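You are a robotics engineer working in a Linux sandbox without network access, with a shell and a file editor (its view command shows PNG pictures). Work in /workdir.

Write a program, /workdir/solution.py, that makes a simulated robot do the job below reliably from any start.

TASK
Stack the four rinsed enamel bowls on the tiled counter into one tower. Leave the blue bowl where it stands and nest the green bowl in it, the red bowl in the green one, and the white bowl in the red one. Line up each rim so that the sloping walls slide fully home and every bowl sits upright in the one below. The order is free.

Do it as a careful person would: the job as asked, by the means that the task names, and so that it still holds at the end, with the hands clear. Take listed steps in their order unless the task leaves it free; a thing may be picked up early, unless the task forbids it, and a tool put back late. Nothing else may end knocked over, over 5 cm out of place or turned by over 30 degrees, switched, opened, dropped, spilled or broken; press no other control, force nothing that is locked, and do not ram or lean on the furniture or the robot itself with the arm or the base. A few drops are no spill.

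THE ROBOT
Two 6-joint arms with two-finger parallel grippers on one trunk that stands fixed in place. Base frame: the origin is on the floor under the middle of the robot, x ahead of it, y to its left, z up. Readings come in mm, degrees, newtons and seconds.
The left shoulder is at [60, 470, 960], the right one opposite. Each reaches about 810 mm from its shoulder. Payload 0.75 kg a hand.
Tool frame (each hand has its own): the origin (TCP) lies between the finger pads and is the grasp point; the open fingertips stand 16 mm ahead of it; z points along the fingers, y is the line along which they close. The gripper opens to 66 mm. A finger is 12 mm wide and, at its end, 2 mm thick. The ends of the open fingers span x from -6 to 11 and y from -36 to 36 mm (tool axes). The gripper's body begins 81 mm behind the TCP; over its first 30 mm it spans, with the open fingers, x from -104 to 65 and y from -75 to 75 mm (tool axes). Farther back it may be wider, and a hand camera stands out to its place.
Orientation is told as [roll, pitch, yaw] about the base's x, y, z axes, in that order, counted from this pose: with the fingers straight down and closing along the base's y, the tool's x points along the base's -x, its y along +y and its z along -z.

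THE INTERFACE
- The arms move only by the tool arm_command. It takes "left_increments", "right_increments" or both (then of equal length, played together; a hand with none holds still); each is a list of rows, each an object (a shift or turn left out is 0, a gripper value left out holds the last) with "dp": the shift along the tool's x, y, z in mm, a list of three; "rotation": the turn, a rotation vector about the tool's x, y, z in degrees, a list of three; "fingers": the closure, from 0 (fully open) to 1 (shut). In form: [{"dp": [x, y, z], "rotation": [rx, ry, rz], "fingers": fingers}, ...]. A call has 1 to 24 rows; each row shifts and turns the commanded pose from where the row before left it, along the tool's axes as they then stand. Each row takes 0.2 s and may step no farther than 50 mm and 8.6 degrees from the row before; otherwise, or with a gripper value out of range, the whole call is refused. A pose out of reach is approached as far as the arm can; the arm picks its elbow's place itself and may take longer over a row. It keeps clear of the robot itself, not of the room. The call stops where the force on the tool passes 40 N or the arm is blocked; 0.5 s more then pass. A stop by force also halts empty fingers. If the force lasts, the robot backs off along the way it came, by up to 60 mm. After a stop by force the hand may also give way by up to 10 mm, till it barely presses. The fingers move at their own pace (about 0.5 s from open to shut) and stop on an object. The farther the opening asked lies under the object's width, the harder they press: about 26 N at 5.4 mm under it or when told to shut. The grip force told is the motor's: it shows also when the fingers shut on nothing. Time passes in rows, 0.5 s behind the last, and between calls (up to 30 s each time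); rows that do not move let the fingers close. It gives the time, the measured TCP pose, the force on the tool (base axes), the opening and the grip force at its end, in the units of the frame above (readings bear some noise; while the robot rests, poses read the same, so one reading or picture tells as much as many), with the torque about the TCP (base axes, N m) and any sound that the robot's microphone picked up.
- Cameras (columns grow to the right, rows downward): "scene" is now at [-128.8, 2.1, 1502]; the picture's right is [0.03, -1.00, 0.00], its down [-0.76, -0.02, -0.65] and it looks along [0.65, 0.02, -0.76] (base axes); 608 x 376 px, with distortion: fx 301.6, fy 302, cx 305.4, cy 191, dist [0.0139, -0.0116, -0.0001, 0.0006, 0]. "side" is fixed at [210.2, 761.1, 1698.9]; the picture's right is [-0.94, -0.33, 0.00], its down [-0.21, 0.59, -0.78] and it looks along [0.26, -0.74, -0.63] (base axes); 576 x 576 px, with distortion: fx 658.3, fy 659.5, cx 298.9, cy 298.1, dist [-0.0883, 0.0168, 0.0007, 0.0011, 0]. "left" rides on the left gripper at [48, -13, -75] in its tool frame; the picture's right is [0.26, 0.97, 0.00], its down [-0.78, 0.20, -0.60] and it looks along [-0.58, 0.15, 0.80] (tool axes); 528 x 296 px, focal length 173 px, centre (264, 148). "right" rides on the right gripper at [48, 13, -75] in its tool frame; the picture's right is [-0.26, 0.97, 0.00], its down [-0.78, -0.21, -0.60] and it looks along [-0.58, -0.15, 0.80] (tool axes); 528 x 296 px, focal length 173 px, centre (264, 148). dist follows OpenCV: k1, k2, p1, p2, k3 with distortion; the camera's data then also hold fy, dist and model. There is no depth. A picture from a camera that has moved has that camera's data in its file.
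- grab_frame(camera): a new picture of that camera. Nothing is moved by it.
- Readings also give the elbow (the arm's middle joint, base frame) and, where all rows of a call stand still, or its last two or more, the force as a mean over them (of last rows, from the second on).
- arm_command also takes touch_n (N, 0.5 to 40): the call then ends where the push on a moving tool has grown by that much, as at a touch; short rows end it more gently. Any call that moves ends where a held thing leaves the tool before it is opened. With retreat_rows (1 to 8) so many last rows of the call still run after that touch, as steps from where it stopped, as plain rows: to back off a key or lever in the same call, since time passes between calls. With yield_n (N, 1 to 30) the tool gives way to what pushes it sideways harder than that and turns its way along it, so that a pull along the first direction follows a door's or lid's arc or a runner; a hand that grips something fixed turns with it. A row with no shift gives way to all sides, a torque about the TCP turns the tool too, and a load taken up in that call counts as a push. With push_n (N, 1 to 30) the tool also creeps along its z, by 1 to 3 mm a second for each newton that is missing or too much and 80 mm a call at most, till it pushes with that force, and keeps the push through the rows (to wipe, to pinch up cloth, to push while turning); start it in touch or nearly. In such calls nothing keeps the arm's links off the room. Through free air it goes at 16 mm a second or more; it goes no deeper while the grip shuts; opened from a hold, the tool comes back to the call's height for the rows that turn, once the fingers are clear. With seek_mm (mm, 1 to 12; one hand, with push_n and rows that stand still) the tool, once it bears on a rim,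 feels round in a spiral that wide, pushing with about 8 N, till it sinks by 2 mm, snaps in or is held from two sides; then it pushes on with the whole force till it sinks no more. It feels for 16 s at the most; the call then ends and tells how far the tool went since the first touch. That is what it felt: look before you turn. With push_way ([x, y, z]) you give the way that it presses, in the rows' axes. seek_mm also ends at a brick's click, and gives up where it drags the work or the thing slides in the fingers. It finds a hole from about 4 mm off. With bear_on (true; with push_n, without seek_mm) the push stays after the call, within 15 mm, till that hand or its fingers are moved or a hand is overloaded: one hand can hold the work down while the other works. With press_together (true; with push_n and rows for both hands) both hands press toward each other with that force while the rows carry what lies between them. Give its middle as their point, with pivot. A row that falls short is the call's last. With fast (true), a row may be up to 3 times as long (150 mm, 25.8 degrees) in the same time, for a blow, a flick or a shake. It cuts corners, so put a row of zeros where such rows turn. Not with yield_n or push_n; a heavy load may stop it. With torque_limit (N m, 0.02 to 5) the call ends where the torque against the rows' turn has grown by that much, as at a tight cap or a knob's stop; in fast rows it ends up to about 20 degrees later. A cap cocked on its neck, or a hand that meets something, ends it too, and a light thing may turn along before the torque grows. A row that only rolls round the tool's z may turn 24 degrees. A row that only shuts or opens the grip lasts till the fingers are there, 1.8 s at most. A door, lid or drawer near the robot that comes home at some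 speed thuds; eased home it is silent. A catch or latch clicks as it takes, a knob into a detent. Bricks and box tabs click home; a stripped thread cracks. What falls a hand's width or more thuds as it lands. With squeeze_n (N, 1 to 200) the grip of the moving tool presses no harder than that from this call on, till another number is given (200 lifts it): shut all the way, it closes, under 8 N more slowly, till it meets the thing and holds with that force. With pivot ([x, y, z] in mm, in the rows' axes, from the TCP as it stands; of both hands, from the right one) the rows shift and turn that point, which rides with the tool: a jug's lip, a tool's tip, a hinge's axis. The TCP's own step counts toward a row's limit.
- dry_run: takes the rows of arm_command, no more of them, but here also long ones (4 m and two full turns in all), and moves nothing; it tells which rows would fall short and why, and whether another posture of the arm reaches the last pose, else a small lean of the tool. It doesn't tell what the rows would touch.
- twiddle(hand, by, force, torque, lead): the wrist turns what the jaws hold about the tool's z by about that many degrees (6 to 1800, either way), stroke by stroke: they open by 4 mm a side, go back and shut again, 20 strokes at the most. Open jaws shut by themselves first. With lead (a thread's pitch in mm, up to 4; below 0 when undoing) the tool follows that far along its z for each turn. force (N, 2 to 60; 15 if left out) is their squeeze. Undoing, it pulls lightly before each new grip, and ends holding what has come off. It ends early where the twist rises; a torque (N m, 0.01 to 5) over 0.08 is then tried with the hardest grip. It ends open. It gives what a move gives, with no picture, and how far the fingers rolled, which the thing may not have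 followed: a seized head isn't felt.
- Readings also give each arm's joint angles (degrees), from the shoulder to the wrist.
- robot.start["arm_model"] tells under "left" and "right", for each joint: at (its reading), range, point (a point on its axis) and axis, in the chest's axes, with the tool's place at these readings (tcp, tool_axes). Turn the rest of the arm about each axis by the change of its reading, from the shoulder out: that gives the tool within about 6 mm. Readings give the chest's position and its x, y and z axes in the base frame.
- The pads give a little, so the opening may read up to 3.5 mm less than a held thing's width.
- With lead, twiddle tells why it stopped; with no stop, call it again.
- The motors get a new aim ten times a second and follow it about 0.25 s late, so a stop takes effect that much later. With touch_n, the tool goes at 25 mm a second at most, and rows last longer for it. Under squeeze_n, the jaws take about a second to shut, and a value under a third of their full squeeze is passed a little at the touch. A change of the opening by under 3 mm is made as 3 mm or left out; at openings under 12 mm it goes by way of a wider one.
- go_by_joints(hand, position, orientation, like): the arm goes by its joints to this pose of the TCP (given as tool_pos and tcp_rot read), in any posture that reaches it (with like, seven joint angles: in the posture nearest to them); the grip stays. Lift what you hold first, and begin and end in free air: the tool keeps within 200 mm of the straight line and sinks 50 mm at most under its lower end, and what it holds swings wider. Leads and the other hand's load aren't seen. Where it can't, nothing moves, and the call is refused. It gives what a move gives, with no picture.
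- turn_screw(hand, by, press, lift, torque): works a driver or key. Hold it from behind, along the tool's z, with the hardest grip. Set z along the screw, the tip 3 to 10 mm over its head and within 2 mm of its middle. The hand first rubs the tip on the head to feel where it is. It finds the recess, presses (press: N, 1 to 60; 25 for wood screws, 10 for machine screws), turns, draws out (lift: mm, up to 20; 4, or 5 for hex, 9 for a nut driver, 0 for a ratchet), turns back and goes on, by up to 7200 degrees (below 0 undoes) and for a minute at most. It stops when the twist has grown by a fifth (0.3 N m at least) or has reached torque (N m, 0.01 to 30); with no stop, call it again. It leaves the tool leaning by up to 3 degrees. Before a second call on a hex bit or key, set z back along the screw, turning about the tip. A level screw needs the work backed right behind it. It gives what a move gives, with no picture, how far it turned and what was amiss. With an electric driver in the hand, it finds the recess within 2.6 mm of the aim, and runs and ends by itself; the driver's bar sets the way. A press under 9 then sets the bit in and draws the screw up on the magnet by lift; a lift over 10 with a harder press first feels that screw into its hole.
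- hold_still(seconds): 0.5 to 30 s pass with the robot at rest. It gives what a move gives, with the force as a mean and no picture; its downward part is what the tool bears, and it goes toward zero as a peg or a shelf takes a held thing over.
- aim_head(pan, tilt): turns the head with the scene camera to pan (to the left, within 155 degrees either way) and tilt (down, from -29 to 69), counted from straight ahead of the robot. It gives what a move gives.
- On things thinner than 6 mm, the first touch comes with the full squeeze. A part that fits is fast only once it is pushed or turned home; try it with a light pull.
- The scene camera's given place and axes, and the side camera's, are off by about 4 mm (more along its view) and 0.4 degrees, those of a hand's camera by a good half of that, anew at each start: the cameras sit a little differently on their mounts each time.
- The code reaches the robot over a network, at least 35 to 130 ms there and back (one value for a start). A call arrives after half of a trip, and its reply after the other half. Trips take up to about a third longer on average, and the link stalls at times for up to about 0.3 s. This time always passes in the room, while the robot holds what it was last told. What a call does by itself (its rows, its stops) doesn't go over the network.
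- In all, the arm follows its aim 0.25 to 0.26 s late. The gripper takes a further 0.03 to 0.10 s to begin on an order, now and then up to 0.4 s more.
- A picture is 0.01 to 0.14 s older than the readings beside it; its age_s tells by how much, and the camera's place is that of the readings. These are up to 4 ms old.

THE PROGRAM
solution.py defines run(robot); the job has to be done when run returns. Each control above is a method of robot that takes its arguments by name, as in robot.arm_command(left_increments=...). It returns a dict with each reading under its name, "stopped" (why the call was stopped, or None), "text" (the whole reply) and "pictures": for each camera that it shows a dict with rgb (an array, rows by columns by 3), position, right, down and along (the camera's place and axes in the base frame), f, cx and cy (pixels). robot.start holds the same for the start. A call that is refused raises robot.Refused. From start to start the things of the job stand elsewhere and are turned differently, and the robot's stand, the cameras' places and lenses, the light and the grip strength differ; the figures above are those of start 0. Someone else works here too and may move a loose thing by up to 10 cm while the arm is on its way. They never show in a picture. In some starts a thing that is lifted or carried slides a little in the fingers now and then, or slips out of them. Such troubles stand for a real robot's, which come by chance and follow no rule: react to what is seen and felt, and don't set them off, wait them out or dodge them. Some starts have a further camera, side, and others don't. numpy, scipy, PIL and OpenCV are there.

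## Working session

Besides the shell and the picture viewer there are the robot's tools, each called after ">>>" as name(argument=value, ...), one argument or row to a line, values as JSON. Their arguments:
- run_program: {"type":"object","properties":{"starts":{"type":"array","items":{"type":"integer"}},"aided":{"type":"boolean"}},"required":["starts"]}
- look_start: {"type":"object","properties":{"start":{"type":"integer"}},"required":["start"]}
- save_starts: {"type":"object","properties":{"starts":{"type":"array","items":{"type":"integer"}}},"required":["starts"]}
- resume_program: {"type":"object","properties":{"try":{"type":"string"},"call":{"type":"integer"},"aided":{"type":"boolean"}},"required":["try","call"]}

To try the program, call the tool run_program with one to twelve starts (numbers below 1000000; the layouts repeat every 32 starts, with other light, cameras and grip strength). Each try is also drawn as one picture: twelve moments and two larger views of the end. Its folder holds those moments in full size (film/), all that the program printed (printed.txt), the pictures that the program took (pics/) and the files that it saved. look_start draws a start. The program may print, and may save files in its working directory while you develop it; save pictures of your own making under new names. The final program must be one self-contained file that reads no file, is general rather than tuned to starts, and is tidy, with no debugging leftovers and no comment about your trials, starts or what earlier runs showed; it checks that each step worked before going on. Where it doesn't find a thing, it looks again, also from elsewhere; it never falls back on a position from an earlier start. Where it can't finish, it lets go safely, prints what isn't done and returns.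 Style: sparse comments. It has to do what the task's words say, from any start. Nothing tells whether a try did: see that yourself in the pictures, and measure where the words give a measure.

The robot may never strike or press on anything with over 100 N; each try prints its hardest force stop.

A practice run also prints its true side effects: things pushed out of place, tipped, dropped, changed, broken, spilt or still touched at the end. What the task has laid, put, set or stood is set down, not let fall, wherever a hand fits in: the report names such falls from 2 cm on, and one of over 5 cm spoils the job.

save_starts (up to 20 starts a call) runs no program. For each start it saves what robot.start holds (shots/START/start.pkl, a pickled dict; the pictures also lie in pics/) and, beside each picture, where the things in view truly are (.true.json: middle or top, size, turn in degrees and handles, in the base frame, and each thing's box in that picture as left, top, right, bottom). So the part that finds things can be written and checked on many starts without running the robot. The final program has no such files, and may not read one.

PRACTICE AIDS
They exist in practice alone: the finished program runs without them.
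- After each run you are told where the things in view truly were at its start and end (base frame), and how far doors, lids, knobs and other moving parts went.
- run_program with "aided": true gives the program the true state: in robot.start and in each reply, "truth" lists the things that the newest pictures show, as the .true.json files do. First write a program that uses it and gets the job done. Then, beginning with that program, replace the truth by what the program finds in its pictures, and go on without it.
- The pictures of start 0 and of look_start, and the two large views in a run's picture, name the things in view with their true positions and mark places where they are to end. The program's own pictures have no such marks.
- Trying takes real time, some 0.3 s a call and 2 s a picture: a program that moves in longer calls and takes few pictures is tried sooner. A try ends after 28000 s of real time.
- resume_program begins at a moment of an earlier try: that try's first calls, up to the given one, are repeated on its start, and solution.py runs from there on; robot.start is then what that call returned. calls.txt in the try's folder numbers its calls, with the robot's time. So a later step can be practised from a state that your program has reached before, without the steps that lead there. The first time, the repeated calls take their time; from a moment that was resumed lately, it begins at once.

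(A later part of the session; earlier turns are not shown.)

View /workdir/m0.png

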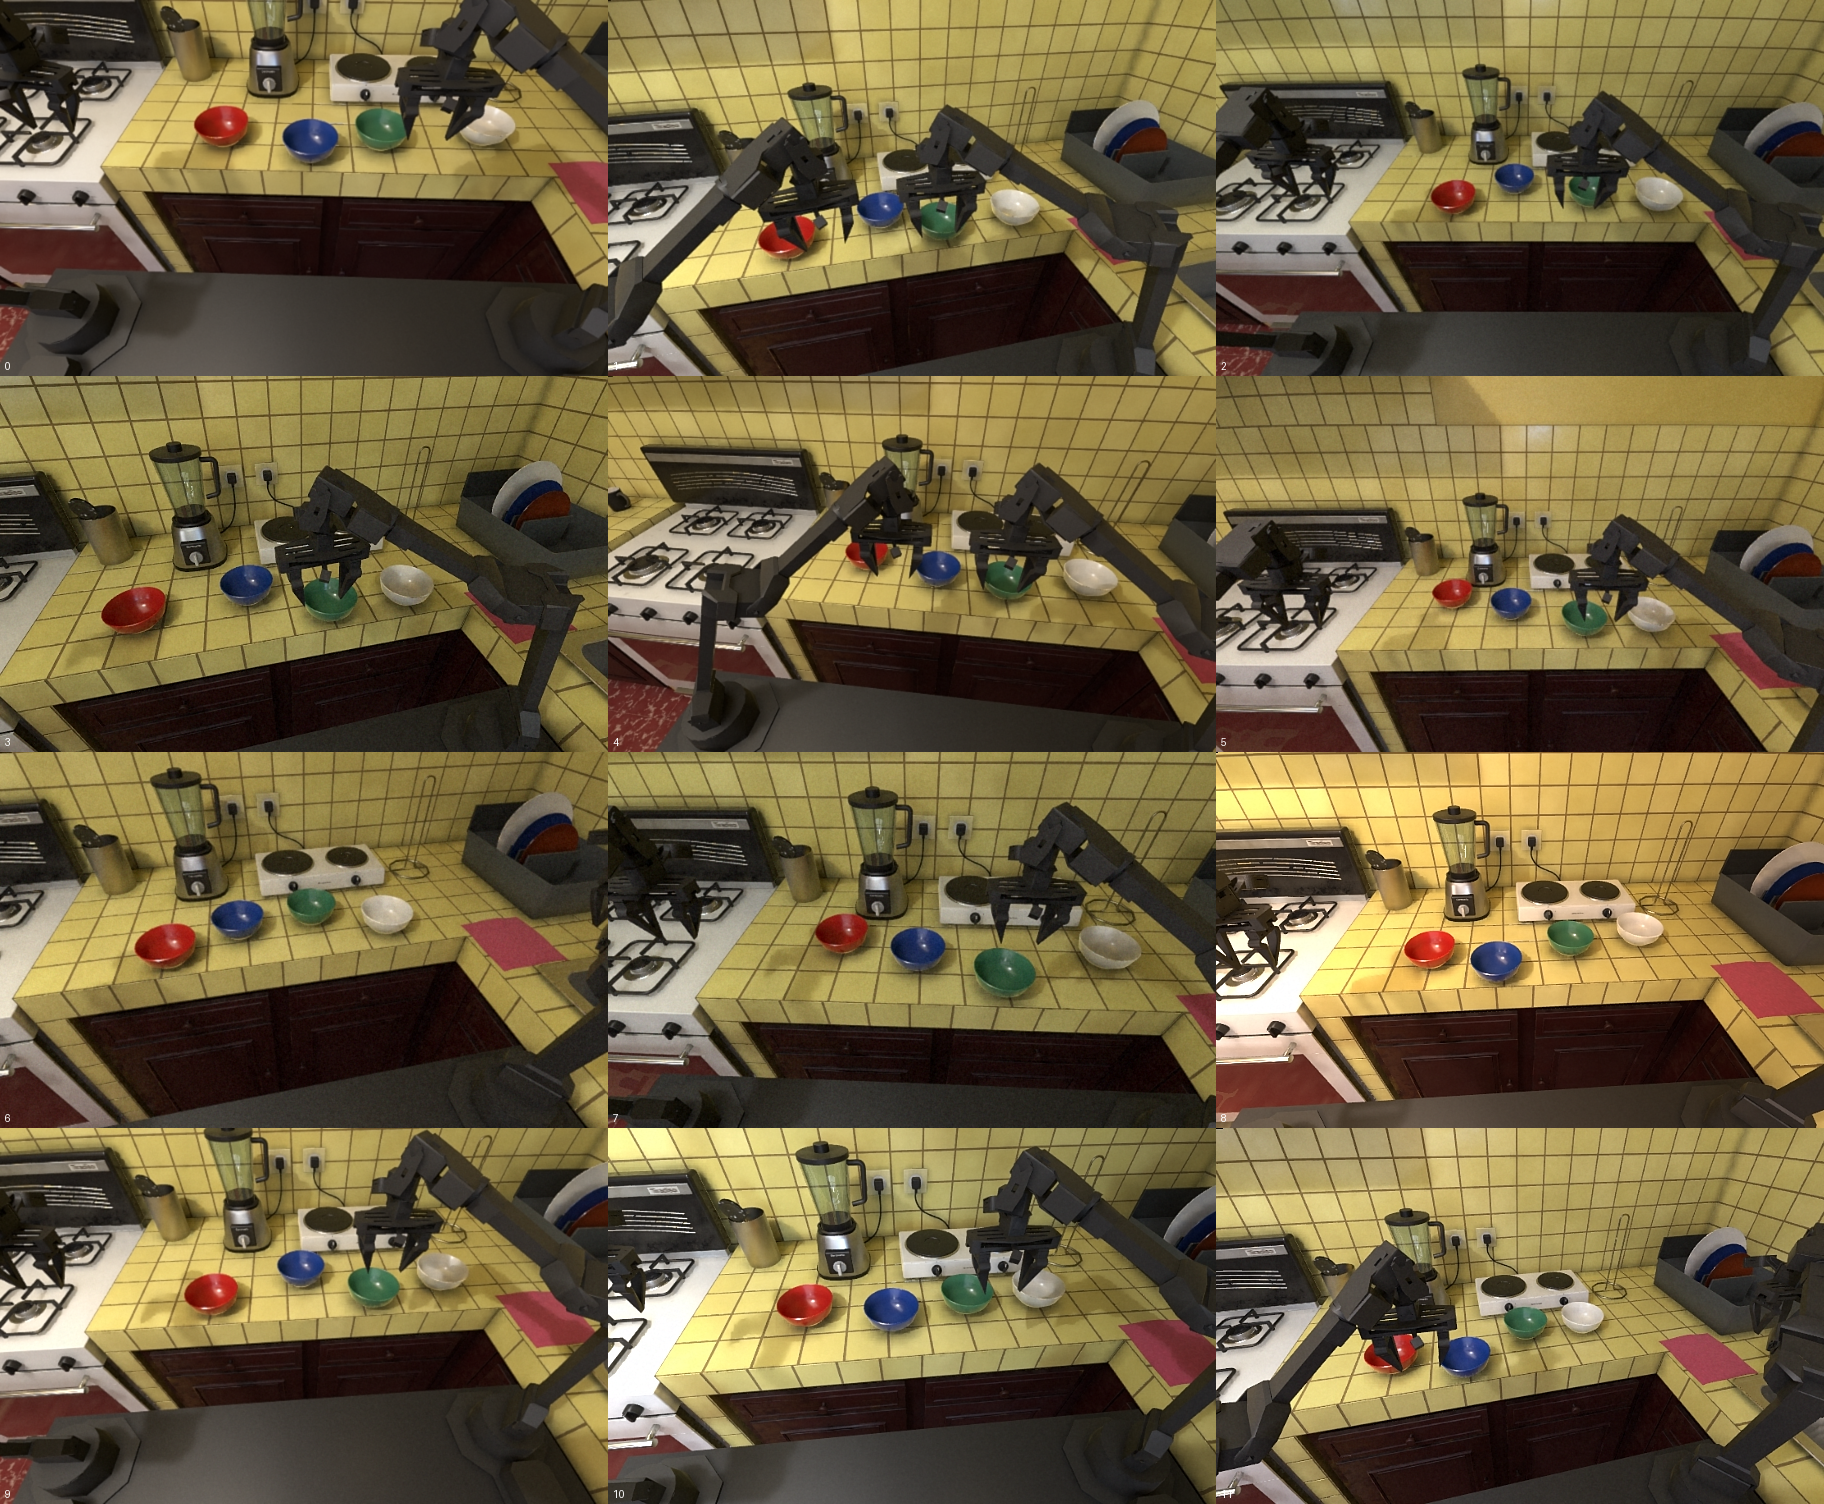

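View /workdir/m1.png

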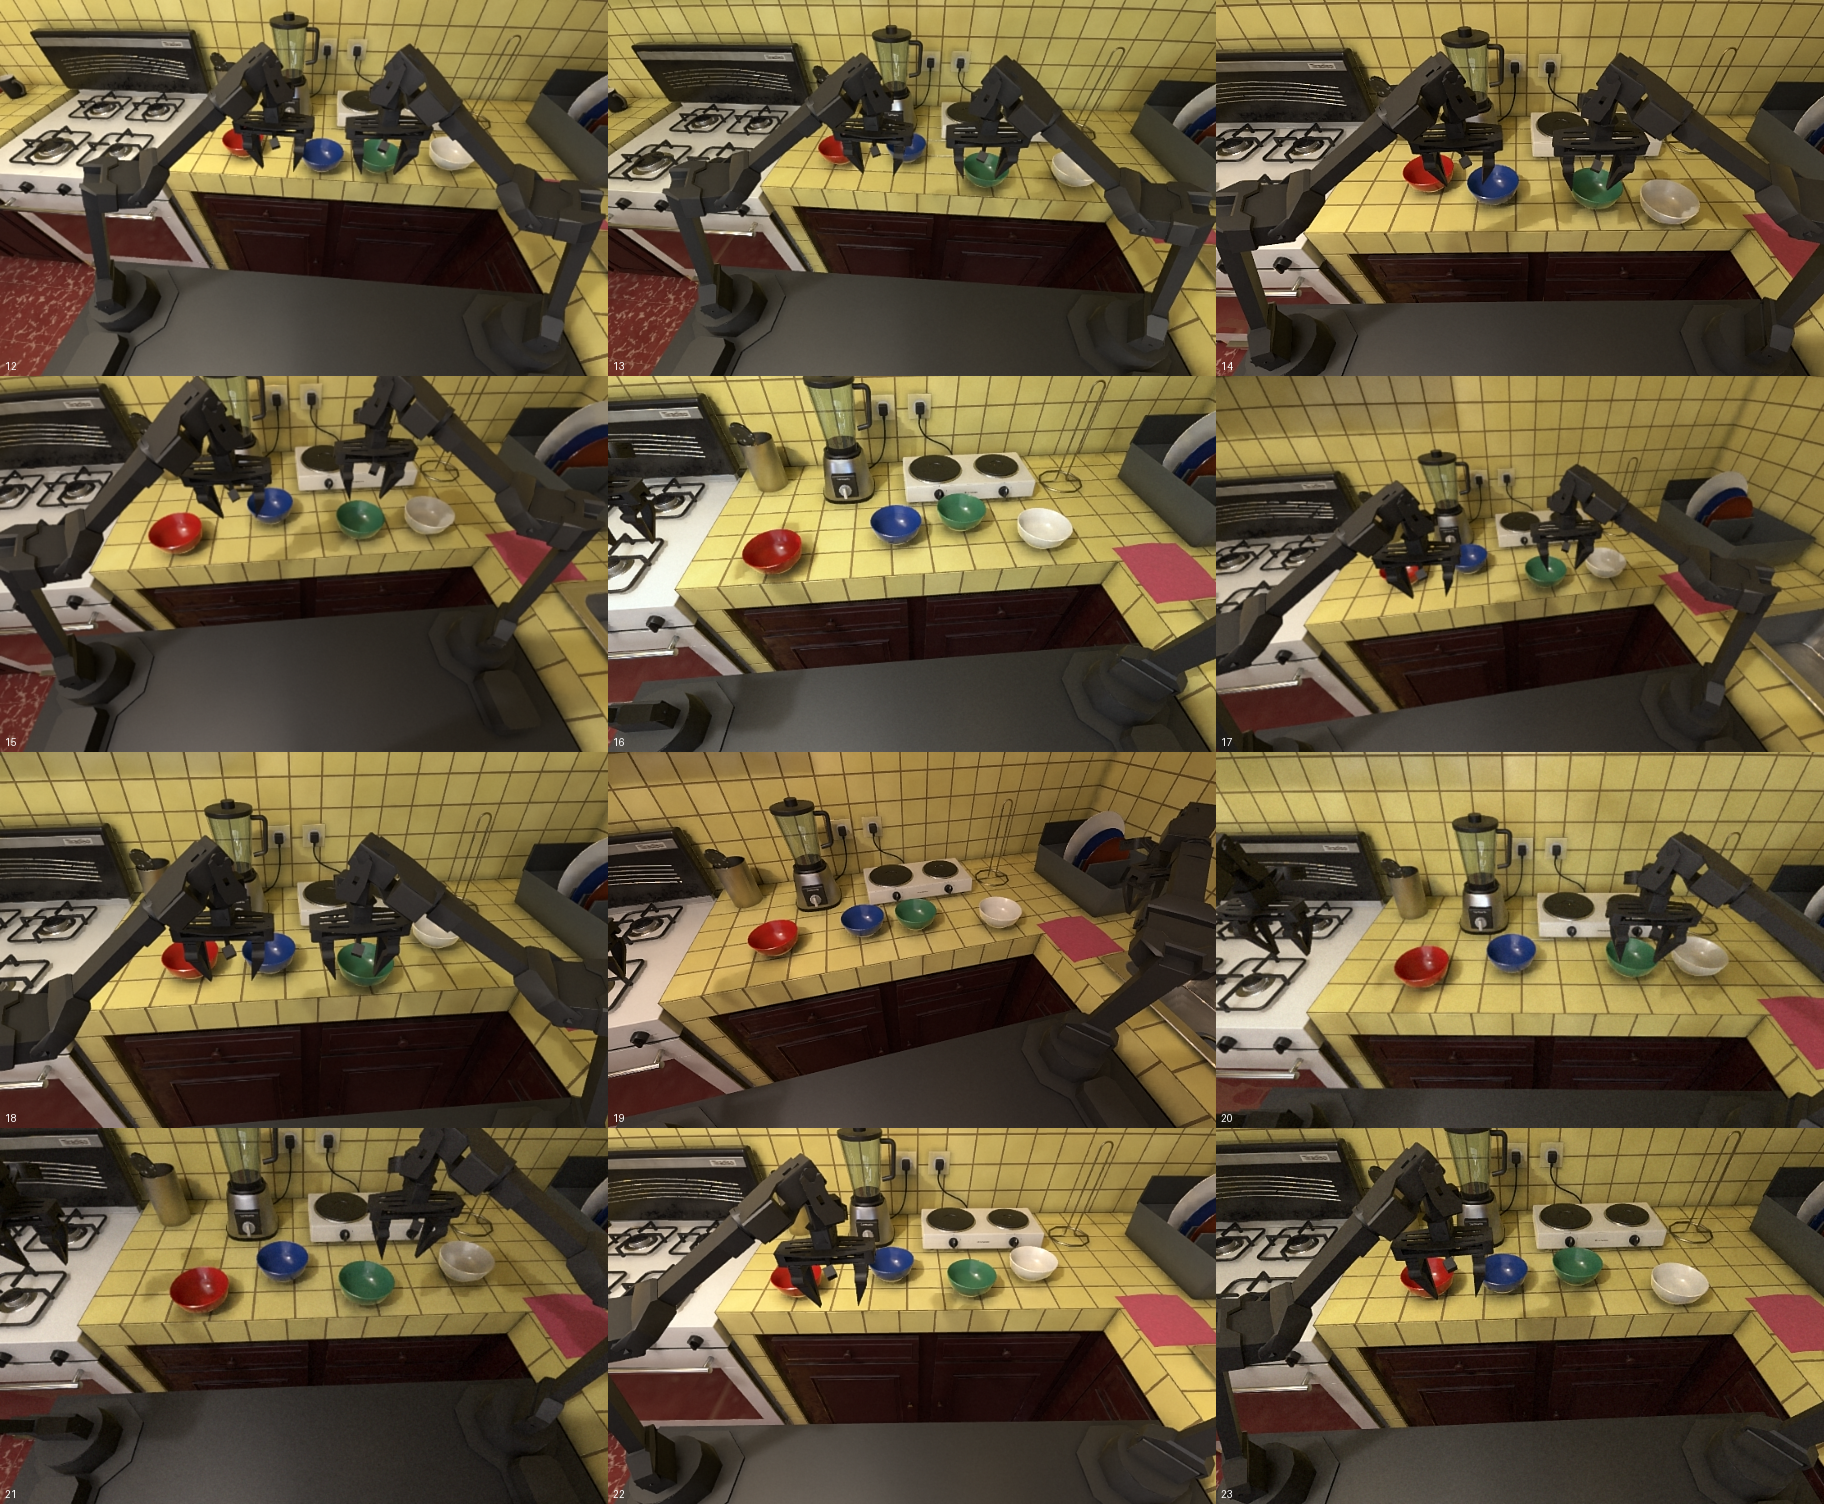

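```bash
cd /workdir; cat > summ2.py <<'E'
import pickle,json,glob,os
import numpy as np
from PIL import Image
S=sorted(int(x) for x in os.listdir('shots'))
for s in S:
    d=pickle.load(open(f'shots/{s}/start.pkl','rb'))
    B=set()
    for c in d['pictures']:
        t=json.load(open(f'shots/{s}/pics/000_{c}.true.json'))
        for x in t['things']:
            if 'bowl' in x['name'] and 'centre' in x: B.add(tuple(x['centre'][:2]))
    B=sorted(B,key=lambda p:-p[1])
    print(s,[(int(b[0]),int(b[1]),'L%d'%np.hypot(b[0]-60,b[1]-470),'R%d'%np.hypot(b[0]-60,b[1]+470)) for b in B], d['pictures']['side']['position'])
im=Image.new('RGB',(576*3,576*2))
for i,s in enumerate([1,2,3,6,8,16]):
    im.paste(Image.open(f'shots/{s}/pics/000_side.png'),(576*(i%3),576*(i//3)))
im.save('m2.png')
E
python3 summ2.py; cat shots/6/pics/000_scene.true.json
```

```text
0 [(559, 261, 'L541', 'R885'), (505, 10, 'L640', 'R654'), (559, -184, 'L822', 'R575'), (591, -481, 'L1089', 'R531')] [ 210.2  761.1 1698.9]
1 [(519, 234, 'L516', 'R840'), (596, -34, 'L735', 'R690'), (504, -210, 'L812', 'R514'), (525, -457, 'L1037', 'R465')] [ 457.6 -812.  1733.3]
2 [(508, 230, 'L508', 'R831'), (619, 25, 'L714', 'R746'), (543, -241, 'L859', 'R534'), (529, -478, 'L1057', 'R469')] [  815.3 -1003.9  2010.3]
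3 [(520, 289, 'L494', 'R887'), (560, -1, 'L686', 'R685'), (449, -212, 'L785', 'R466'), (459, -448, 'L1000', 'R399')] [ 375.  1023.7 1950.4]
4 [(589, 256, 'L570', 'R898'), (532, -2, 'L667', 'R664'), (499, -215, 'L813', 'R507'), (541, -481, 'L1065', 'R481')] [ 836.7 -750.1 1742.5]
5 [(674, 258, 'L649', 'R952'), (606, 28, 'L702', 'R738'), (523, -218, 'L829', 'R527'), (543, -451, 'L1039', 'R483')] [ 467.9  644.3 1852.4]
6 [(556, 216, 'L557', 'R846'), (663, -192, 'L895', 'R663'), (575, -403, 'L1013', 'R519')] [ 492.8 -923.  1828.4]
7 [(545, 240, 'L536', 'R859'), (486, 17, 'L621', 'R647'), (404, -203, 'L755', 'R435'), (510, -506, 'L1074', 'R451')] [ 334.8  552.  1949.3]
8 [(559, 233, 'L552', 'R862'), (593, -211, 'L864', 'R592'), (631, -451, 'L1083', 'R571')] [ 763.8  769.5 1668. ]
9 [(461, 225, 'L469', 'R802'), (560, -42, 'L715', 'R658'), (454, -244, 'L815', 'R454'), (512, -478, 'L1050', 'R452')] [ 264.2  556.2 1931.8]
10 [(504, 229, 'L505', 'R828'), (461, -7, 'L623', 'R612'), (512, -227, 'L830', 'R513'), (515, -443, 'L1020', 'R455')] [ 444.   912.4 2094.5]
11 [(556, 228, 'L551', 'R856'), (497, 15, 'L630', 'R652'), (625, -197, 'L874', 'R627'), (618, -405, 'L1037', 'R561')] [ 424.8 -792.4 1900.9]
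12 [(620, 299, 'L585', 'R951'), (559, 5, 'L682', 'R688'), (569, -189, 'L832', 'R581'), (605, -444, 'L1064', 'R545')] [ 723.9 -815.3 2201.4]
13 [(604, 331, 'L561', 'R968'), (633, 85, 'L690', 'R797'), (516, -195, 'L806', 'R532'), (541, -495, 'L1078', 'R481')] [ 726.1 -810.7 1765.1]
14 [(525, 270, 'L506', 'R873'), (469, 75, 'L568', 'R681'), (450, -223, 'L795', 'R461'), (394, -406, 'L937', 'R340')] [ 791.5 -451.4 1826.3]
15 [(423, 326, 'L390', 'R874'), (530, 53, 'L628', 'R703'), (438, -226, 'L792', 'R449'), (439, -449, 'L994', 'R379')] [ 748.9  683.7 1614.9]
16 [(457, 321, 'L424', 'R885'), (584, -212, 'L860', 'R584'), (486, -433, 'L998', 'R427')] [ -40.8  443.8 1881. ]
17 [(604, 309, 'L567', 'R950'), (641, 74, 'L703', 'R795'), (522, -200, 'L813', 'R535'), (540, -433, 'L1022', 'R481')] [ 719.5 -696.9 1790.4]
18 [(564, 262, 'L545', 'R888'), (572, 47, 'L664', 'R727'), (504, -209, 'L811', 'R515'), (646, -466, 'L1104', 'R586')] [ 845.3 -858.1 1606.3]
19 [(589, 273, 'L564', 'R912'), (598, -203, 'L861', 'R600'), (534, -502, 'L1081', 'R475')] [ 731.6 -762.1 1906.3]
20 [(460, 291, 'L438', 'R859'), (521, 38, 'L631', 'R685'), (507, -316, 'L904', 'R472'), (513, -516, 'L1085', 'R455')] [ 142.1 -610.4 1947. ]
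21 [(405, 255, 'L406', 'R802'), (511, 42, 'L621', 'R682'), (415, -186, 'L745', 'R454'), (491, -493, 'L1055', 'R431')] [ 725.3 -574.  1951.9]
22 [(584, 343, 'L539', 'R967'), (581, -191, 'L841', 'R591'), (653, -404, 'L1056', 'R596')] [ 727.3 -809.8 1858.7]
23 [(566, 233, 'L558', 'R866'), (579, 16, 'L689', 'R711'), (601, -206, 'L865', 'R601'), (504, -478, 'L1046', 'R444')] [ 830.6  586.9 1661.4]
{"time_s": 0.0, "things": [{"name": "enamel bowl", "centre": [663.0, -192.0, 951.0], "size": [145.0, 148.0, 61.0], "yaw": 27.0, "tilt": 0, "foot_top_z": [920.0, 981.0], "box": [286, 136, 335, 173]}, {"name": "enamel bowl", "top": [635.0, 29.0, 924.0], "size": [64.0, 64.0], "yaw": -172.0}, {"name": "enamel bowl", "centre": [556.0, 216.0, 951.0], "size": [145.0, 148.0, 61.0], "yaw": 10.0, "tilt": 0, "foot_top_z": [920.0, 981.0], "box": [134, 171, 195, 216]}, {"name": "enamel bowl", "top": [661.0, -193.0, 924.0], "size": [64.0, 64.0], "yaw": 27.0}, {"name": "enamel bowl", "centre": [575.0, -403.0, 951.0], "size": [145.0, 148.0, 61.0], "yaw": 176.0, "tilt": 0, "foot_top_z": [920.0, 981.0], "box": [361, 143, 413, 182]}, {"name": "enamel bowl", "top": [554.0, 216.0, 924.0], "size": [64.0, 64.0], "yaw": 10.0}, {"name": "pink dish cloth", "centre": [437.0, -734.0, 921.0], "corners": [[536.0, -829.0, 921.0], [531.0, -632.0, 921.0], [333.0, -636.0, 921.0], [337.0, -833.0, 921.0]], "top_z": 922.0, "own_corners": [[333.0, -636.0, 921.0], [337.0, -833.0, 921.0], [536.0, -829.0, 921.0], [531.0, -632.0, 921.0]], "lies_open": 1.0, "box": [461, 165, 569, 219]}, {"name": "stove oven dial", "centre": [440.0, 657.0, 833.0], "handles": [[440.0, 657.0, 833.0]], "moves": "turns", "axis": [1.0, 0.0, 0.0], "pivot": [454.0, 657.0, 833.0], "now": 0.0, "shut_open": [0.0, 260.0]}]}
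```

View /workdir/m2.png

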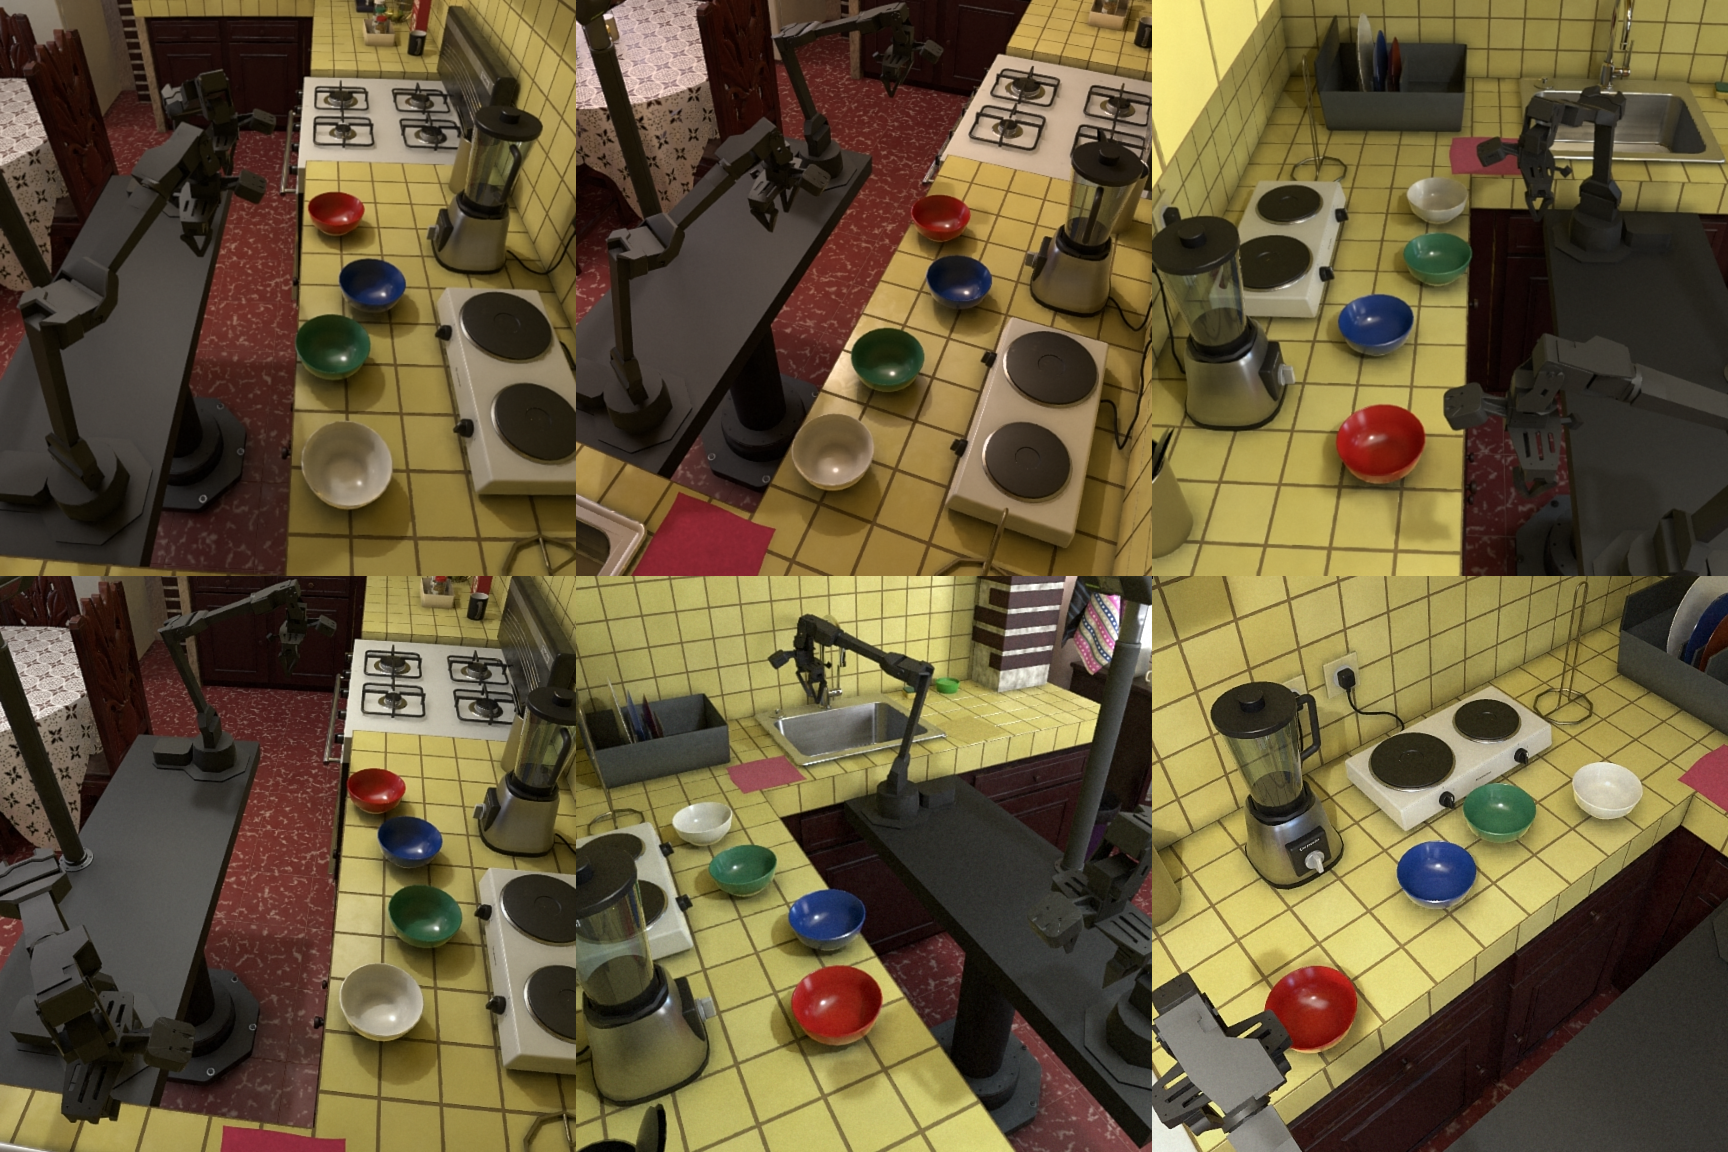

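```bash
cd /workdir; mkdir -p dev; cat > dev/base.py <<'E'
import numpy as np, cv2, pickle, time
from scipy.spatial.transform import Rotation as Rot
R0=np.diag([-1.,1,-1])
def rpy2R(r): return Rot.from_euler('xyz',r,degrees=True).as_matrix()@R0
def R2rpy(R): return Rot.from_matrix(R@R0).as_euler('xyz',degrees=True)
def rv(v): return Rot.from_rotvec(np.radians(v)).as_matrix()
def vec(R): return np.degrees(Rot.from_matrix(R).as_rotvec())
np.set_printoptions(precision=1,suppress=True,linewidth=200)
class Arm:
    def __init__(s,robot,side):
        s.robot=robot; s.side=side; s.last=robot.start
        s.p,s.R=s.meas()
    def meas(s):
        return np.array(s.last[s.side+'_tool_pos']),rpy2R(s.last[s.side+'_tcp_rot'])
    def rows(s,p,R,step=40,ang=8,n=1):
        d=p-s.p; w=vec(s.R.T@R)
        n=max(n,int(np.ceil(np.linalg.norm(d)/step)),int(np.ceil(np.linalg.norm(w)/ang)))
        out=[];Rc=s.R
        for i in range(n):
            out.append({'dp':(Rc.T@d/n).tolist(),'rotation':(w/n).tolist()}); Rc=Rc@rv(w/n)
        return out
    def send(s,rows,tag='',**k):
        for i in range(0,len(rows),24):
            s.last=s.robot.arm_command(**{s.side+'_increments':rows[i:i+24]},**k)
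        s.report(tag)
        return s.last
    def report(s,tag):
        p,R=s.meas(); r=s.last
        print(tag,'t',r['clock'],'cmd',s.p,'err',p-s.p,vec(R@s.R.T),'F',r[s.side+'_force'],'T',r[s.side+'_ft_torque'],'gap',r[s.side+'_finger_gap'],r[s.side+'_finger_force'],'q',r[s.side+'_joint angles'],'stop',r['stopped'],list(r.get('pictures',{})))
    def go(s,p,R,tag='',step=40,ang=8,n=1,**k):
        p=np.array(p,float); rows=s.rows(p,R,step,ang,n); s.p,s.R=p,R
        return s.send(rows,tag,**k)
    def grip(s,f,n=1,**k):
        return s.send([{'fingers':f}]+[{}]*(n-1),'grip',**k)
def graspR(side,az,alpha,beta=0):
    """az: direction from the grasp point to the bowl's middle"""
    u=np.array([np.cos(np.radians(az)),np.sin(np.radians(az)),0]); Z=np.array([0,0,1.])
    a=np.radians(alpha)
    z=np.sin(a)*u-np.cos(a)*Z; n=np.cos(a)*u+np.sin(a)*Z
    y=n if side=='left' else -n
    return np.c_[np.cross(y,z),y,z]@rv([0,beta,0]),u
E
cat > dev/e1.py <<'E'
def run(robot):
    print(robot.start['truth'])
    a=Arm(robot,'right')
    g=np.array([559,-184,0.])
    R=rpy2R([0,-45,0])
    r=a.go([420,-184,1050],R,'pre'); print(r['text']); print(r.keys())
    for i in range(3): a.send([{}],'still')
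    a.go([455,-184,955],R,'low')
    f=robot.grab_frame(camera='right'); print(f.keys(), f['text']); print(f.get('truth'))
    a.go([440,-184,1100],R,'up')
    R,u=graspR('right',30,25)
    p=g-u*68+[0,0,975]
    print(robot.dry_run(right_increments=a.rows(p-R[:,2]*80,R,4000,400))['text'])
    a.go(p-R[:,2]*80+[0,0,30],R,'pre')
    robot.grab_frame(camera='right')
    a.go(p-R[:,2]*40,R,'pre')
    robot.grab_frame(camera='right')
    a.go(p,R,'at',step=10)
    a.send([{}],'still')
    for c in ('right','side','scene'): robot.grab_frame(camera=c)
    a.grip(1,4)
    for c in ('right','side'): r=robot.grab_frame(camera=c)
    print(r['truth'])
    a.go(p+[0,0,100],R,'lift',step=15)
    for c in ('right','side','scene'): r=robot.grab_frame(camera=c)
    print(r['truth'])
    a.go(p+[0,0,-10],R,'down',step=8,touch_n=5)
    print(a.last['text'])
    for i in range(2): a.send([{}],'still')
    a.grip(0,3)
    a.go(p-R[:,2]*60,R,'away')
E
cat dev/base.py dev/e1.py > solution.py
```

```text
(no output)
```

>>> run_program(
  starts=[0],
  aided=true,
)

```text
start 0: the program ran to its end; ended at 23 s after 29 calls; force stops 0; side effects: none; picture: runs/003_start0/film.png
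truly, at the start (base frame, mm): enamel bowl middle [559.0, -184.0, 951.0], turned 112.0 degrees; enamel bowl top [505.0, 12.0, 924.0], turned -97.0 degrees; enamel bowl middle [559.0, 261.0, 951.0], turned -165.0 degrees; enamel bowl top [560.0, -186.0, 924.0], turned 112.0 degrees; enamel bowl middle [591.0, -481.0, 951.0], turned -54.0 degrees; enamel bowl top [561.0, 262.0, 924.0], turned -165.0 degrees; enamel bowl middle [505.0, 10.0, 951.0], turned -97.0 degrees; stove oven dial middle [390.0, 657.0, 833.0], turned to 0.0 degrees (shut 0.0, open 260.0)
truly, at the end (base frame, mm): enamel bowl middle [573.0, -178.0, 951.0], turned 64.0 degrees; enamel bowl top [505.0, 12.0, 924.0], turned -97.0 degrees; enamel bowl middle [559.0, 261.0, 951.0], turned -165.0 degrees; enamel bowl top [572.0, -180.0, 924.0], turned 64.0 degrees; enamel bowl middle [591.0, -481.0, 951.0], turned -54.0 degrees; enamel bowl top [561.0, 262.0, 924.0], turned -165.0 degrees; enamel bowl middle [505.0, 10.0, 951.0], turned -97.0 degrees; left hot plate heat dial middle [739.0, -160.0, 959.0], turned to 210.0 degrees (shut 210.0, open 0.0); right hot plate heat dial middle [738.0, -380.0, 959.0], turned to 210.0 degrees (shut 210.0, open 0.0); stove oven dial middle [390.0, 657.0, 833.0], turned to 0.0 degrees (shut 0.0, open 260.0); hot plate middle [855.0, -270.0, 957.0], turned -90.0 degrees; dish cabinet right drawer middle [587.0, -328.0, 709.0], slid to 0.0 (shut 0.0, open 312.0)
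truly, parts that move: stove oven dial turns from 0 (shut) to 260 (open) degrees: 0 at the start, 0 to 0 on the way, 0 at the end; left hot plate heat dial turns from 210 (shut) to 0 (open) degrees: 210 at the start, 210 to 210 on the way, 210 at the end; right hot plate heat dial turns from 210 (shut) to 0 (open) degrees: 210 at the start, 210 to 210 on the way, 210 at the end; dish cabinet right drawer slides from 0 (shut) to 312 (open) mm: 0 at the start, 0 to 0 on the way, 0 at the end
21.0, 75.0], 'yaw': -90.0, 'tilt': 0, 'foot_top_z': [920.0, 995.0]}, {'name': 'dish cabinet right drawer', 'centre': [587.0, -328.0, 709.0], 'handles': [[409.0, -328.0, 728.0]], 'moves': 'slides', 'axis': [-1.0, 0.0, 0.0], 'now': 0.0, 'shut_open': [0.0, 312.0]}, {'name': 'stove oven dial', 'centre': [390.0, 657.0, 833.0], 'handles': [[390.0, 657.0, 833.0]], 'moves': 'turns', 'axis': [1.0, 0.0, 0.0], 'pivot': [404.0, 657.0, 833.0], 'now': 0.0, 'shut_open': [0.0, 260.0]}]
down t 18.6 cmd [ 500.1 -218.   965. ] err [ 0.3  1.2 87.9] [-0.6  2.   0.3] F [9.8, 5.9, 4.8] T [-0.36, 0.39, 0.0] gap 3.2 25.9 q [29.6, 13.9, 0.0, 76.1, 0.7, 67.0, -90.7] stop stopped in row 2 (right hand): the force on the tool changed by as much as was asked; the commanded pose now lies on the row's line, as far along as the tool got []
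clock: 18.6
left_tool_pos: [300.2, 470.1, 1165.4]
left_tcp_rot: [0.1, 0.5, 0.2]
left_force: [-0.8, -0.2, -1.0]
left_ft_torque: [0.0, -0.07, 0.0]
left_finger_gap: 65.9
left_finger_force: 0.0
left_joint angles: [0.1, -18.7, 0.0, 88.9, -0.1, 110.4, 0.1]
left_elbow: [20.2, 470.0, 1263.0]
right_tool_pos: [500.4, -216.8, 1052.9]
right_tcp_rot: [-23.0, -0.5, 120.3]
right_force: [9.8, 5.9, 4.8]
right_ft_torque: [-0.36, 0.39, 0.0]
right_finger_gap: 3.2
right_finger_force: 25.9
right_joint angles: [29.6, 13.9, 0.0, 76.1, 0.7, 67.0, -90.7]
right_elbow: [173.0, -406.0, 1237.1]
right joints allow a turn about the tool's z of: [260.0, -80.0]
chest position: [0.0, -0.2, 960.2]
chest axes: [[1.0, 0.0, 0.0], [0.0, 1.0, 0.0], [0.0, 0.0, 1.0]]
head pan, tilt: [1.6, 49.4]
stopped in row 2 (right hand): the force on the tool changed by as much as was asked; the commanded pose now lies on the row's line, as far along as the tool got
still t 19.3 cmd [ 500.1 -218.   965. ] err [ 0.8  1.6 81.4] [-0.4  1.9  0. ] F [16.4, 9.6, 4.6] T [-0.19, 0.5, 0.03] gap 3.2 25.5 q [29.6, 13.9, 0.0, 77.4, 0.7, 65.5, -90.5] stop None []
still t 20.1 cmd [ 500.1 -218.   965. ] err [ 0.7  1.5 81.3] [-0.4  1.9  0. ] F [16.2, 8.6, 4.6] T [-0.17, 0.44, 0.03] gap 3.2 25.4 q [29.6, 13.9, 0.0, 77.4, 0.7, 65.4, -90.5] stop None []
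grip t 22.5 cmd [ 500.1 -218.   965. ] err [-0.5  1.  79.6] [-0.6  2.2  0. ] F [-9.4, -5.0, -6.8] T [0.24, -0.25, -0.03] gap 65.9 0.0 q [29.6, 13.9, 0.0, 77.6, 0.7, 65.7, -90.5] stop None []
away t 23.5 cmd [ 478.2 -230.7 1029.4] err [ 1.5  2.  78.6] [-0.3  1.7  0.1] F [-0.5, 1.6, -7.6] T [0.24, -0.25, -0.02] gap 65.9 0.1 q [29.6, 9.5, 0.0, 71.8, 0.7, 75.3, -90.5] stop None []
```

```bash
cd /workdir/runs/003_start0; ls . pics film; cut -c1-420 printed.txt | head -80; cat calls.txt | cut -c1-150
```

```text
.:
calls.txt
film
film.png
pics
printed.txt
solution.py

film:
00_0s.png
01_5s.png
02_5s.png
03_10s.png
04_10s.png
05_14s.png
06_14s.png
07_18s.png
08_18s.png
09_23s.png
10_23s.png
11_23s.png

pics:
000_left.json
000_left.png
000_right.json
000_right.png
000_scene.json
000_scene.png
000_side.json
000_side.png
007_right.json
007_right.png
012_right.json
012_right.png
014_right.json
014_right.png
017_right.json
017_right.png
018_side.json
018_side.png
019_scene.json
019_scene.png
021_right.json
021_right.png
022_side.json
022_side.png
024_right.json
024_right.png
025_side.json
025_side.png
026_scene.json
026_scene.png
[{'name': 'enamel bowl', 'centre': [559.0, -184.0, 951.0], 'size': [145.0, 148.0, 61.0], 'yaw': 112.0, 'tilt': 0, 'foot_top_z': [920.0, 981.0]}, {'name': 'enamel bowl', 'top': [505.0, 12.0, 924.0], 'size': [64.0, 64.0], 'yaw': -97.0}, {'name': 'enamel bowl', 'centre': [559.0, 261.0, 951.0], 'size': [145.0, 148.0, 61.0], 'yaw': -165.0, 'tilt': 0, 'foot_top_z': [920.0, 981.0]}, {'name': 'enamel bowl', 'top': [560.0, -1
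pre t 1.8 cmd [ 420. -184. 1050.] err [-2.3  0.8  5.3] [ 0.9  0.3 -0.6] F [1.1, 0.8, 6.0] T [-0.1, 0.19, -0.18] gap 65.9 0.0 q [52.8, 1.1, 0.0, 100.7, -42.5, 55.6, 71.4] stop None []
clock: 1.8
left_tool_pos: [300.2, 470.1, 1165.3]
left_tcp_rot: [0.1, 0.4, 0.2]
left_force: [-1.2, -0.3, -2.6]
left_ft_torque: [0.0, -0.2, 0.0]
left_finger_gap: 65.9
left_finger_force: 0.0
left_joint angles: [0.1, -18.8, 0.0, 89.0, -0.1, 110.3, 0.1]
left_elbow: [20.2, 470.0, 1263.0]
right_tool_pos: [417.7, -183.2, 1055.3]
right_tcp_rot: [1.3, -44.7, -1.5]
right_force: [1.1, 0.8, 6.0]
right_ft_torque: [-0.1, 0.19, -0.18]
right_finger_gap: 65.9
right_finger_force: 0.0
right_joint angles: [52.8, 1.1, 0.0, 100.7, -42.5, 55.6, 71.4]
right_elbow: [100.0, -417.9, 1259.0]
right joints allow a turn about the tool's z of: [100.0, -240.0]
chest position: [0.0, -0.2, 960.2]
chest axes: [[1.0, 0.0, 0.0], [0.0, 1.0, 0.0], [0.0, 0.0, 1.0]]
head pan, tilt: [1.6, 49.4]
dict_keys(['stopped', 'text', 'clock', 'left_tool_pos', 'left_tcp_rot', 'left_force', 'left_ft_torque', 'left_finger_gap', 'left_finger_force', 'left_joint angles', 'left_elbow', 'right_tool_pos', 'right_tcp_rot', 'right_force', 'right_ft_torque', 'right_finger_gap', 'right_finger_force', 'right_joint angles', 'right_elbow', "right joints allow a turn about the tool's z of", 'chest position', 'chest axes', 'head pan,
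still t 2.5 cmd [ 420. -184. 1050.] err [-1.6  0.7  3.8] [ 0.7 -0.1 -0.3] F [1.5, 1.1, 6.5] T [-0.19, 0.22, -0.27] gap 65.9 0.1 q [52.8, 1.2, 0.0, 101.1, -43.1, 55.1, 71.6] stop None []
still t 3.2 cmd [ 420. -184. 1050.] err [-1.6  0.7  3.6] [ 0.6 -0.  -0.3] F [0.9, 1.5, 5.3] T [-0.23, 0.23, -0.28] gap 65.9 0.1 q [52.8, 1.2, 0.0, 101.1, -43.1, 55.1, 71.6] stop None []
still t 4.0 cmd [ 420. -184. 1050.] err [-1.7  0.7  3.3] [ 0.6 -0.  -0.3] F [-0.1, 0.4, 5.3] T [-0.14, 0.18, -0.24] gap 65.9 0.1 q [52.8, 1.2, 0.0, 101.2, -43.1, 55.1, 71.6] stop None []
low t 5.1 cmd [ 455. -184.  955.] err [-0.8  0.1  4.5] [ 0.7 -0.1 -0.3] F [0.2, 1.9, 5.8] T [-0.18, 0.12, -0.24] gap 65.9 0.1 q [48.4, 11.2, 0.0, 107.1, -53.0, 41.1, 84.0] stop None []
dict_keys(['stopped', 'text', 'taken', 'truth', 'pictures']) taken
[{'name': 'enamel bowl', 'centre': [559.0, -184.0, 951.0], 'size': [145.0, 148.0, 61.0], 'yaw': 112.0, 'tilt': 0, 'foot_top_z': [920.0, 981.0]}, {'name': 'enamel bowl', 'top': [505.0, 12.0, 924.0], 'size': [64.0, 64.0], 'yaw': -97.0}, {'name': 'enamel bowl', 'centre': [559.0, 261.0, 951.0], 'size': [145.0, 148.0, 61.0], 'yaw': -165.0, 'tilt': 0, 'foot_top_z': [920.0, 981.0]}, {'name': 'enamel bowl', 'top': [560.0, -1
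up t 6.5 cmd [ 440. -184. 1100.] err [  2.9   3.  -15.5] [-1.1  1.2 -0.1] F [1.3, 0.2, -7.8] T [0.14, -0.21, 0.18] gap 65.9 0.2 q [50.0, 4.4, 0.0, 90.6, -38.4, 60.4, 61.8] stop None []
every row is in reach
pre t 10.1 cmd [ 470.8 -234.9 1077.5] err [-2.  -0.9  1.7] [ 0.5 -0.1 -0. ] F [-13.6, -6.9, -8.4] T [0.06, -0.33, -0.04] gap 65.9 0.1 q [29.6, 5.0, 0.0, 83.9, 0.5, 65.8, -90.4] stop None []
pre t 11.1 cmd [ 485.5 -226.5 1011.3] err [1.5 0.7 7.4] [ 0.5 -0.3  0.1] F [2.7, 0.6, 5.9] T [-0.22, 0.26, -0.02] gap 65.9 0.0 q [29.5, 9.8, 0.0, 89.2, 0.6, 55.5, -90.7] stop None []
at t 12.7 cmd [ 500.1 -218.   975. ] err [-1.  -0.3  5.9] [ 0.5 -0.2  0.1] F [0.4, -0.6, 5.0] T [-0.27, 0.35, 0.02] gap 65.9 0.0 q [29.6, 14.0, 0.0, 90.6, 0.6, 50.0, -90.7] stop None []
still t 13.5 cmd [ 500.1 -218.   975. ] err [-0.9 -0.2  5.6] [ 0.5 -0.2  0.1] F [-1.6, -0.9, 4.5] T [-0.26, 0.31, 0.01] gap 65.9 0.2 q [29.6, 14.0, 0.0, 90.6, 0.6, 50.0, -90.7] stop None []
grip t 15.4 cmd [ 500.1 -218.   975. ] err [-0.8 -0.1  3.6] [ 0.5 -0.1  0.1] F [-0.9, -0.3, 3.9] T [-0.26, 0.25, 0.01] gap 3.2 25.8 q [29.6, 14.2, 0.0, 90.7, 0.6, 49.8, -90.7] stop None []
[{'name': 'enamel bowl', 'centre': [565.0, -182.0, 963.0], 'size': [145.0, 148.0, 61.0], 'yaw': 111.0, 'tilt': 12, 'foot_top_z': [916.0, 1010.0]}, {'name': 'enamel bowl', 'top': [505.0, 12.0, 924.0], 'size': [64.0, 64.0], 'yaw': -97.0}, {'name': 'enamel bowl', 'centre': [559.0, 261.0, 951.0], 'size': [145.0, 148.0, 61.0], 'yaw': -165.0, 'tilt': 0, 'foot_top_z': [920.0, 981.0]}, {'name': 'enamel bowl', 'top': [570.0, 
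lift t 17.4 cmd [ 500.1 -218.  1075. ] err [  0.4   1.3 -19.2] [-0.7  2.   0.3] F [0.1, 0.4, -9.8] T [0.09, -0.26, -0.02] gap 3.2 25.6 q [29.7, 14.0, 0.0, 75.5, 0.6, 67.6, -90.7] stop None []
[{'name': 'enamel bowl', 'centre': [564.0, -180.0, 1037.0], 'size': [145.0, 148.0, 61.0], 'yaw': 111.0, 'tilt': 9, 'foot_top_z': [993.0, 1081.0]}, {'name': 'enamel bowl', 'top': [505.0, 12.0, 924.0], 'size': [64.0, 64.0], 'yaw': -97.0}, {'name': 'enamel bowl', 'centre': [559.0, 261.0, 951.0], 'size': [145.0, 148.0, 61.0], 'yaw': -165.0, 'tilt': 0, 'foot_top_z': [920.0, 981.0]}, {'name': 'enamel bowl', 'top': [569.0, 
down t 18.6 cmd [ 500.1 -218.   965. ] err [ 0.3  1.2 87.9] [-0.6  2.   0.3] F [9.8, 5.9, 4.8] T [-0.36, 0.39, 0.0] gap 3.2 25.9 q [29.6, 13.9, 0.0, 76.1, 0.7, 67.0, -90.7] stop stopped in row 2 (right hand): the force on the tool changed by as much as was asked; the commanded pose now lies on the row's line, as far along as the tool got []
clock: 18.6
left_tool_pos: [300.2, 470.1, 1165.4]
left_tcp_rot: [0.1, 0.5, 0.2]
left_force: [-0.8, -0.2, -1.0]
left_ft_torque: [0.0, -0.07, 0.0]
left_finger_gap: 65.9
left_finger_force: 0.0
left_joint angles: [0.1, -18.7, 0.0, 88.9, -0.1, 110.4, 0.1]
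left_elbow: [20.2, 470.0, 1263.0]
right_tool_pos: [500.4, -216.8, 1052.9]
right_tcp_rot: [-23.0, -0.5, 120.3]
right_force: [9.8, 5.9, 4.8]
right_ft_torque: [-0.36, 0.39, 0.0]
right_finger_gap: 3.2
right_finger_force: 25.9
right_joint angles: [29.6, 13.9, 0.0, 76.1, 0.7, 67.0, -90.7]
right_elbow: [173.0, -406.0, 1237.1]
right joints allow a turn about the tool's z of: [260.0, -80.0]
chest position: [0.0, -0.2, 960.2]
chest axes: [[1.0, 0.0, 0.0], [0.0, 1.0, 0.0], [0.0, 0.0, 1.0]]
head pan, tilt: [1.6, 49.4]
stopped in row 2 (right hand): the force on the tool changed by as much as was asked; the commanded pose now lies on the row's line, as far along as the tool got
still t 19.3 cmd [ 500.1 -218.   965. ] err [ 0.8  1.6 81.4] [-0.4  1.9  0. ] F [16.4, 9.6, 4.6] T [-0.19, 0.5, 0.03] gap 3.2 25.5 q [29.6, 13.9, 0.0, 77.4, 0.7, 65.5, -90.5] stop None []
still t 20.1 cmd [ 500.1 -218.   965. ] err [ 0.7  1.5 81.3] [-0.4  1.9  0. ] F [16.2, 8.6, 4.6] T [-0.17, 0.44, 0.03] gap 3.2 25.4 q [29.6, 13.9, 0.0, 77.4, 0.7, 65.4, -90.5] stop None []
grip t 22.5 cmd [ 500.1 -218.   965. ] err [-0.5  1.  79.6] [-0.6  2.2  0. ] F [-9.4, -5.0, -6.8] T [0.24, -0.25, -0.03] gap 65.9 0.0 q [29.6, 13.9, 0.0, 77.6, 0.7, 65.7, -90.5] stop None []
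away t 23.5 cmd [ 478.2 -230.7 1029.4] err [ 1.5  2.  78.6] [-0.3  1.7  0.1] F [-0.5, 1.6, -7.6] T [0.24, -0.25, -0.02] gap 65.9 0.1 q [29.6, 9.5, 0.0, 71.8, 0.7, 75.3, -90.5] stop None []
1 1.8 s arm_command
2 2.5 s arm_command
3 3.2 s arm_command
4 4.0 s arm_command
5 5.1 s arm_command
6 5.2 s grab_frame
7 6.5 s arm_command
8 6.6 s dry_run
9 10.1 s arm_command
10 10.2 s grab_frame
11 11.1 s arm_command
12 11.2 s grab_frame
13 12.7 s arm_command
14 13.5 s arm_command
15 13.5 s grab_frame
16 13.6 s grab_frame
17 13.6 s grab_frame
18 15.4 s arm_command
19 15.4 s grab_frame
20 15.5 s grab_frame
21 17.4 s arm_command
22 17.5 s grab_frame
23 17.5 s grab_frame
24 17.6 s grab_frame
25 18.6 s arm_command
26 19.3 s arm_command
27 20.1 s arm_command
28 22.5 s arm_command
29 23.5 s arm_command
```

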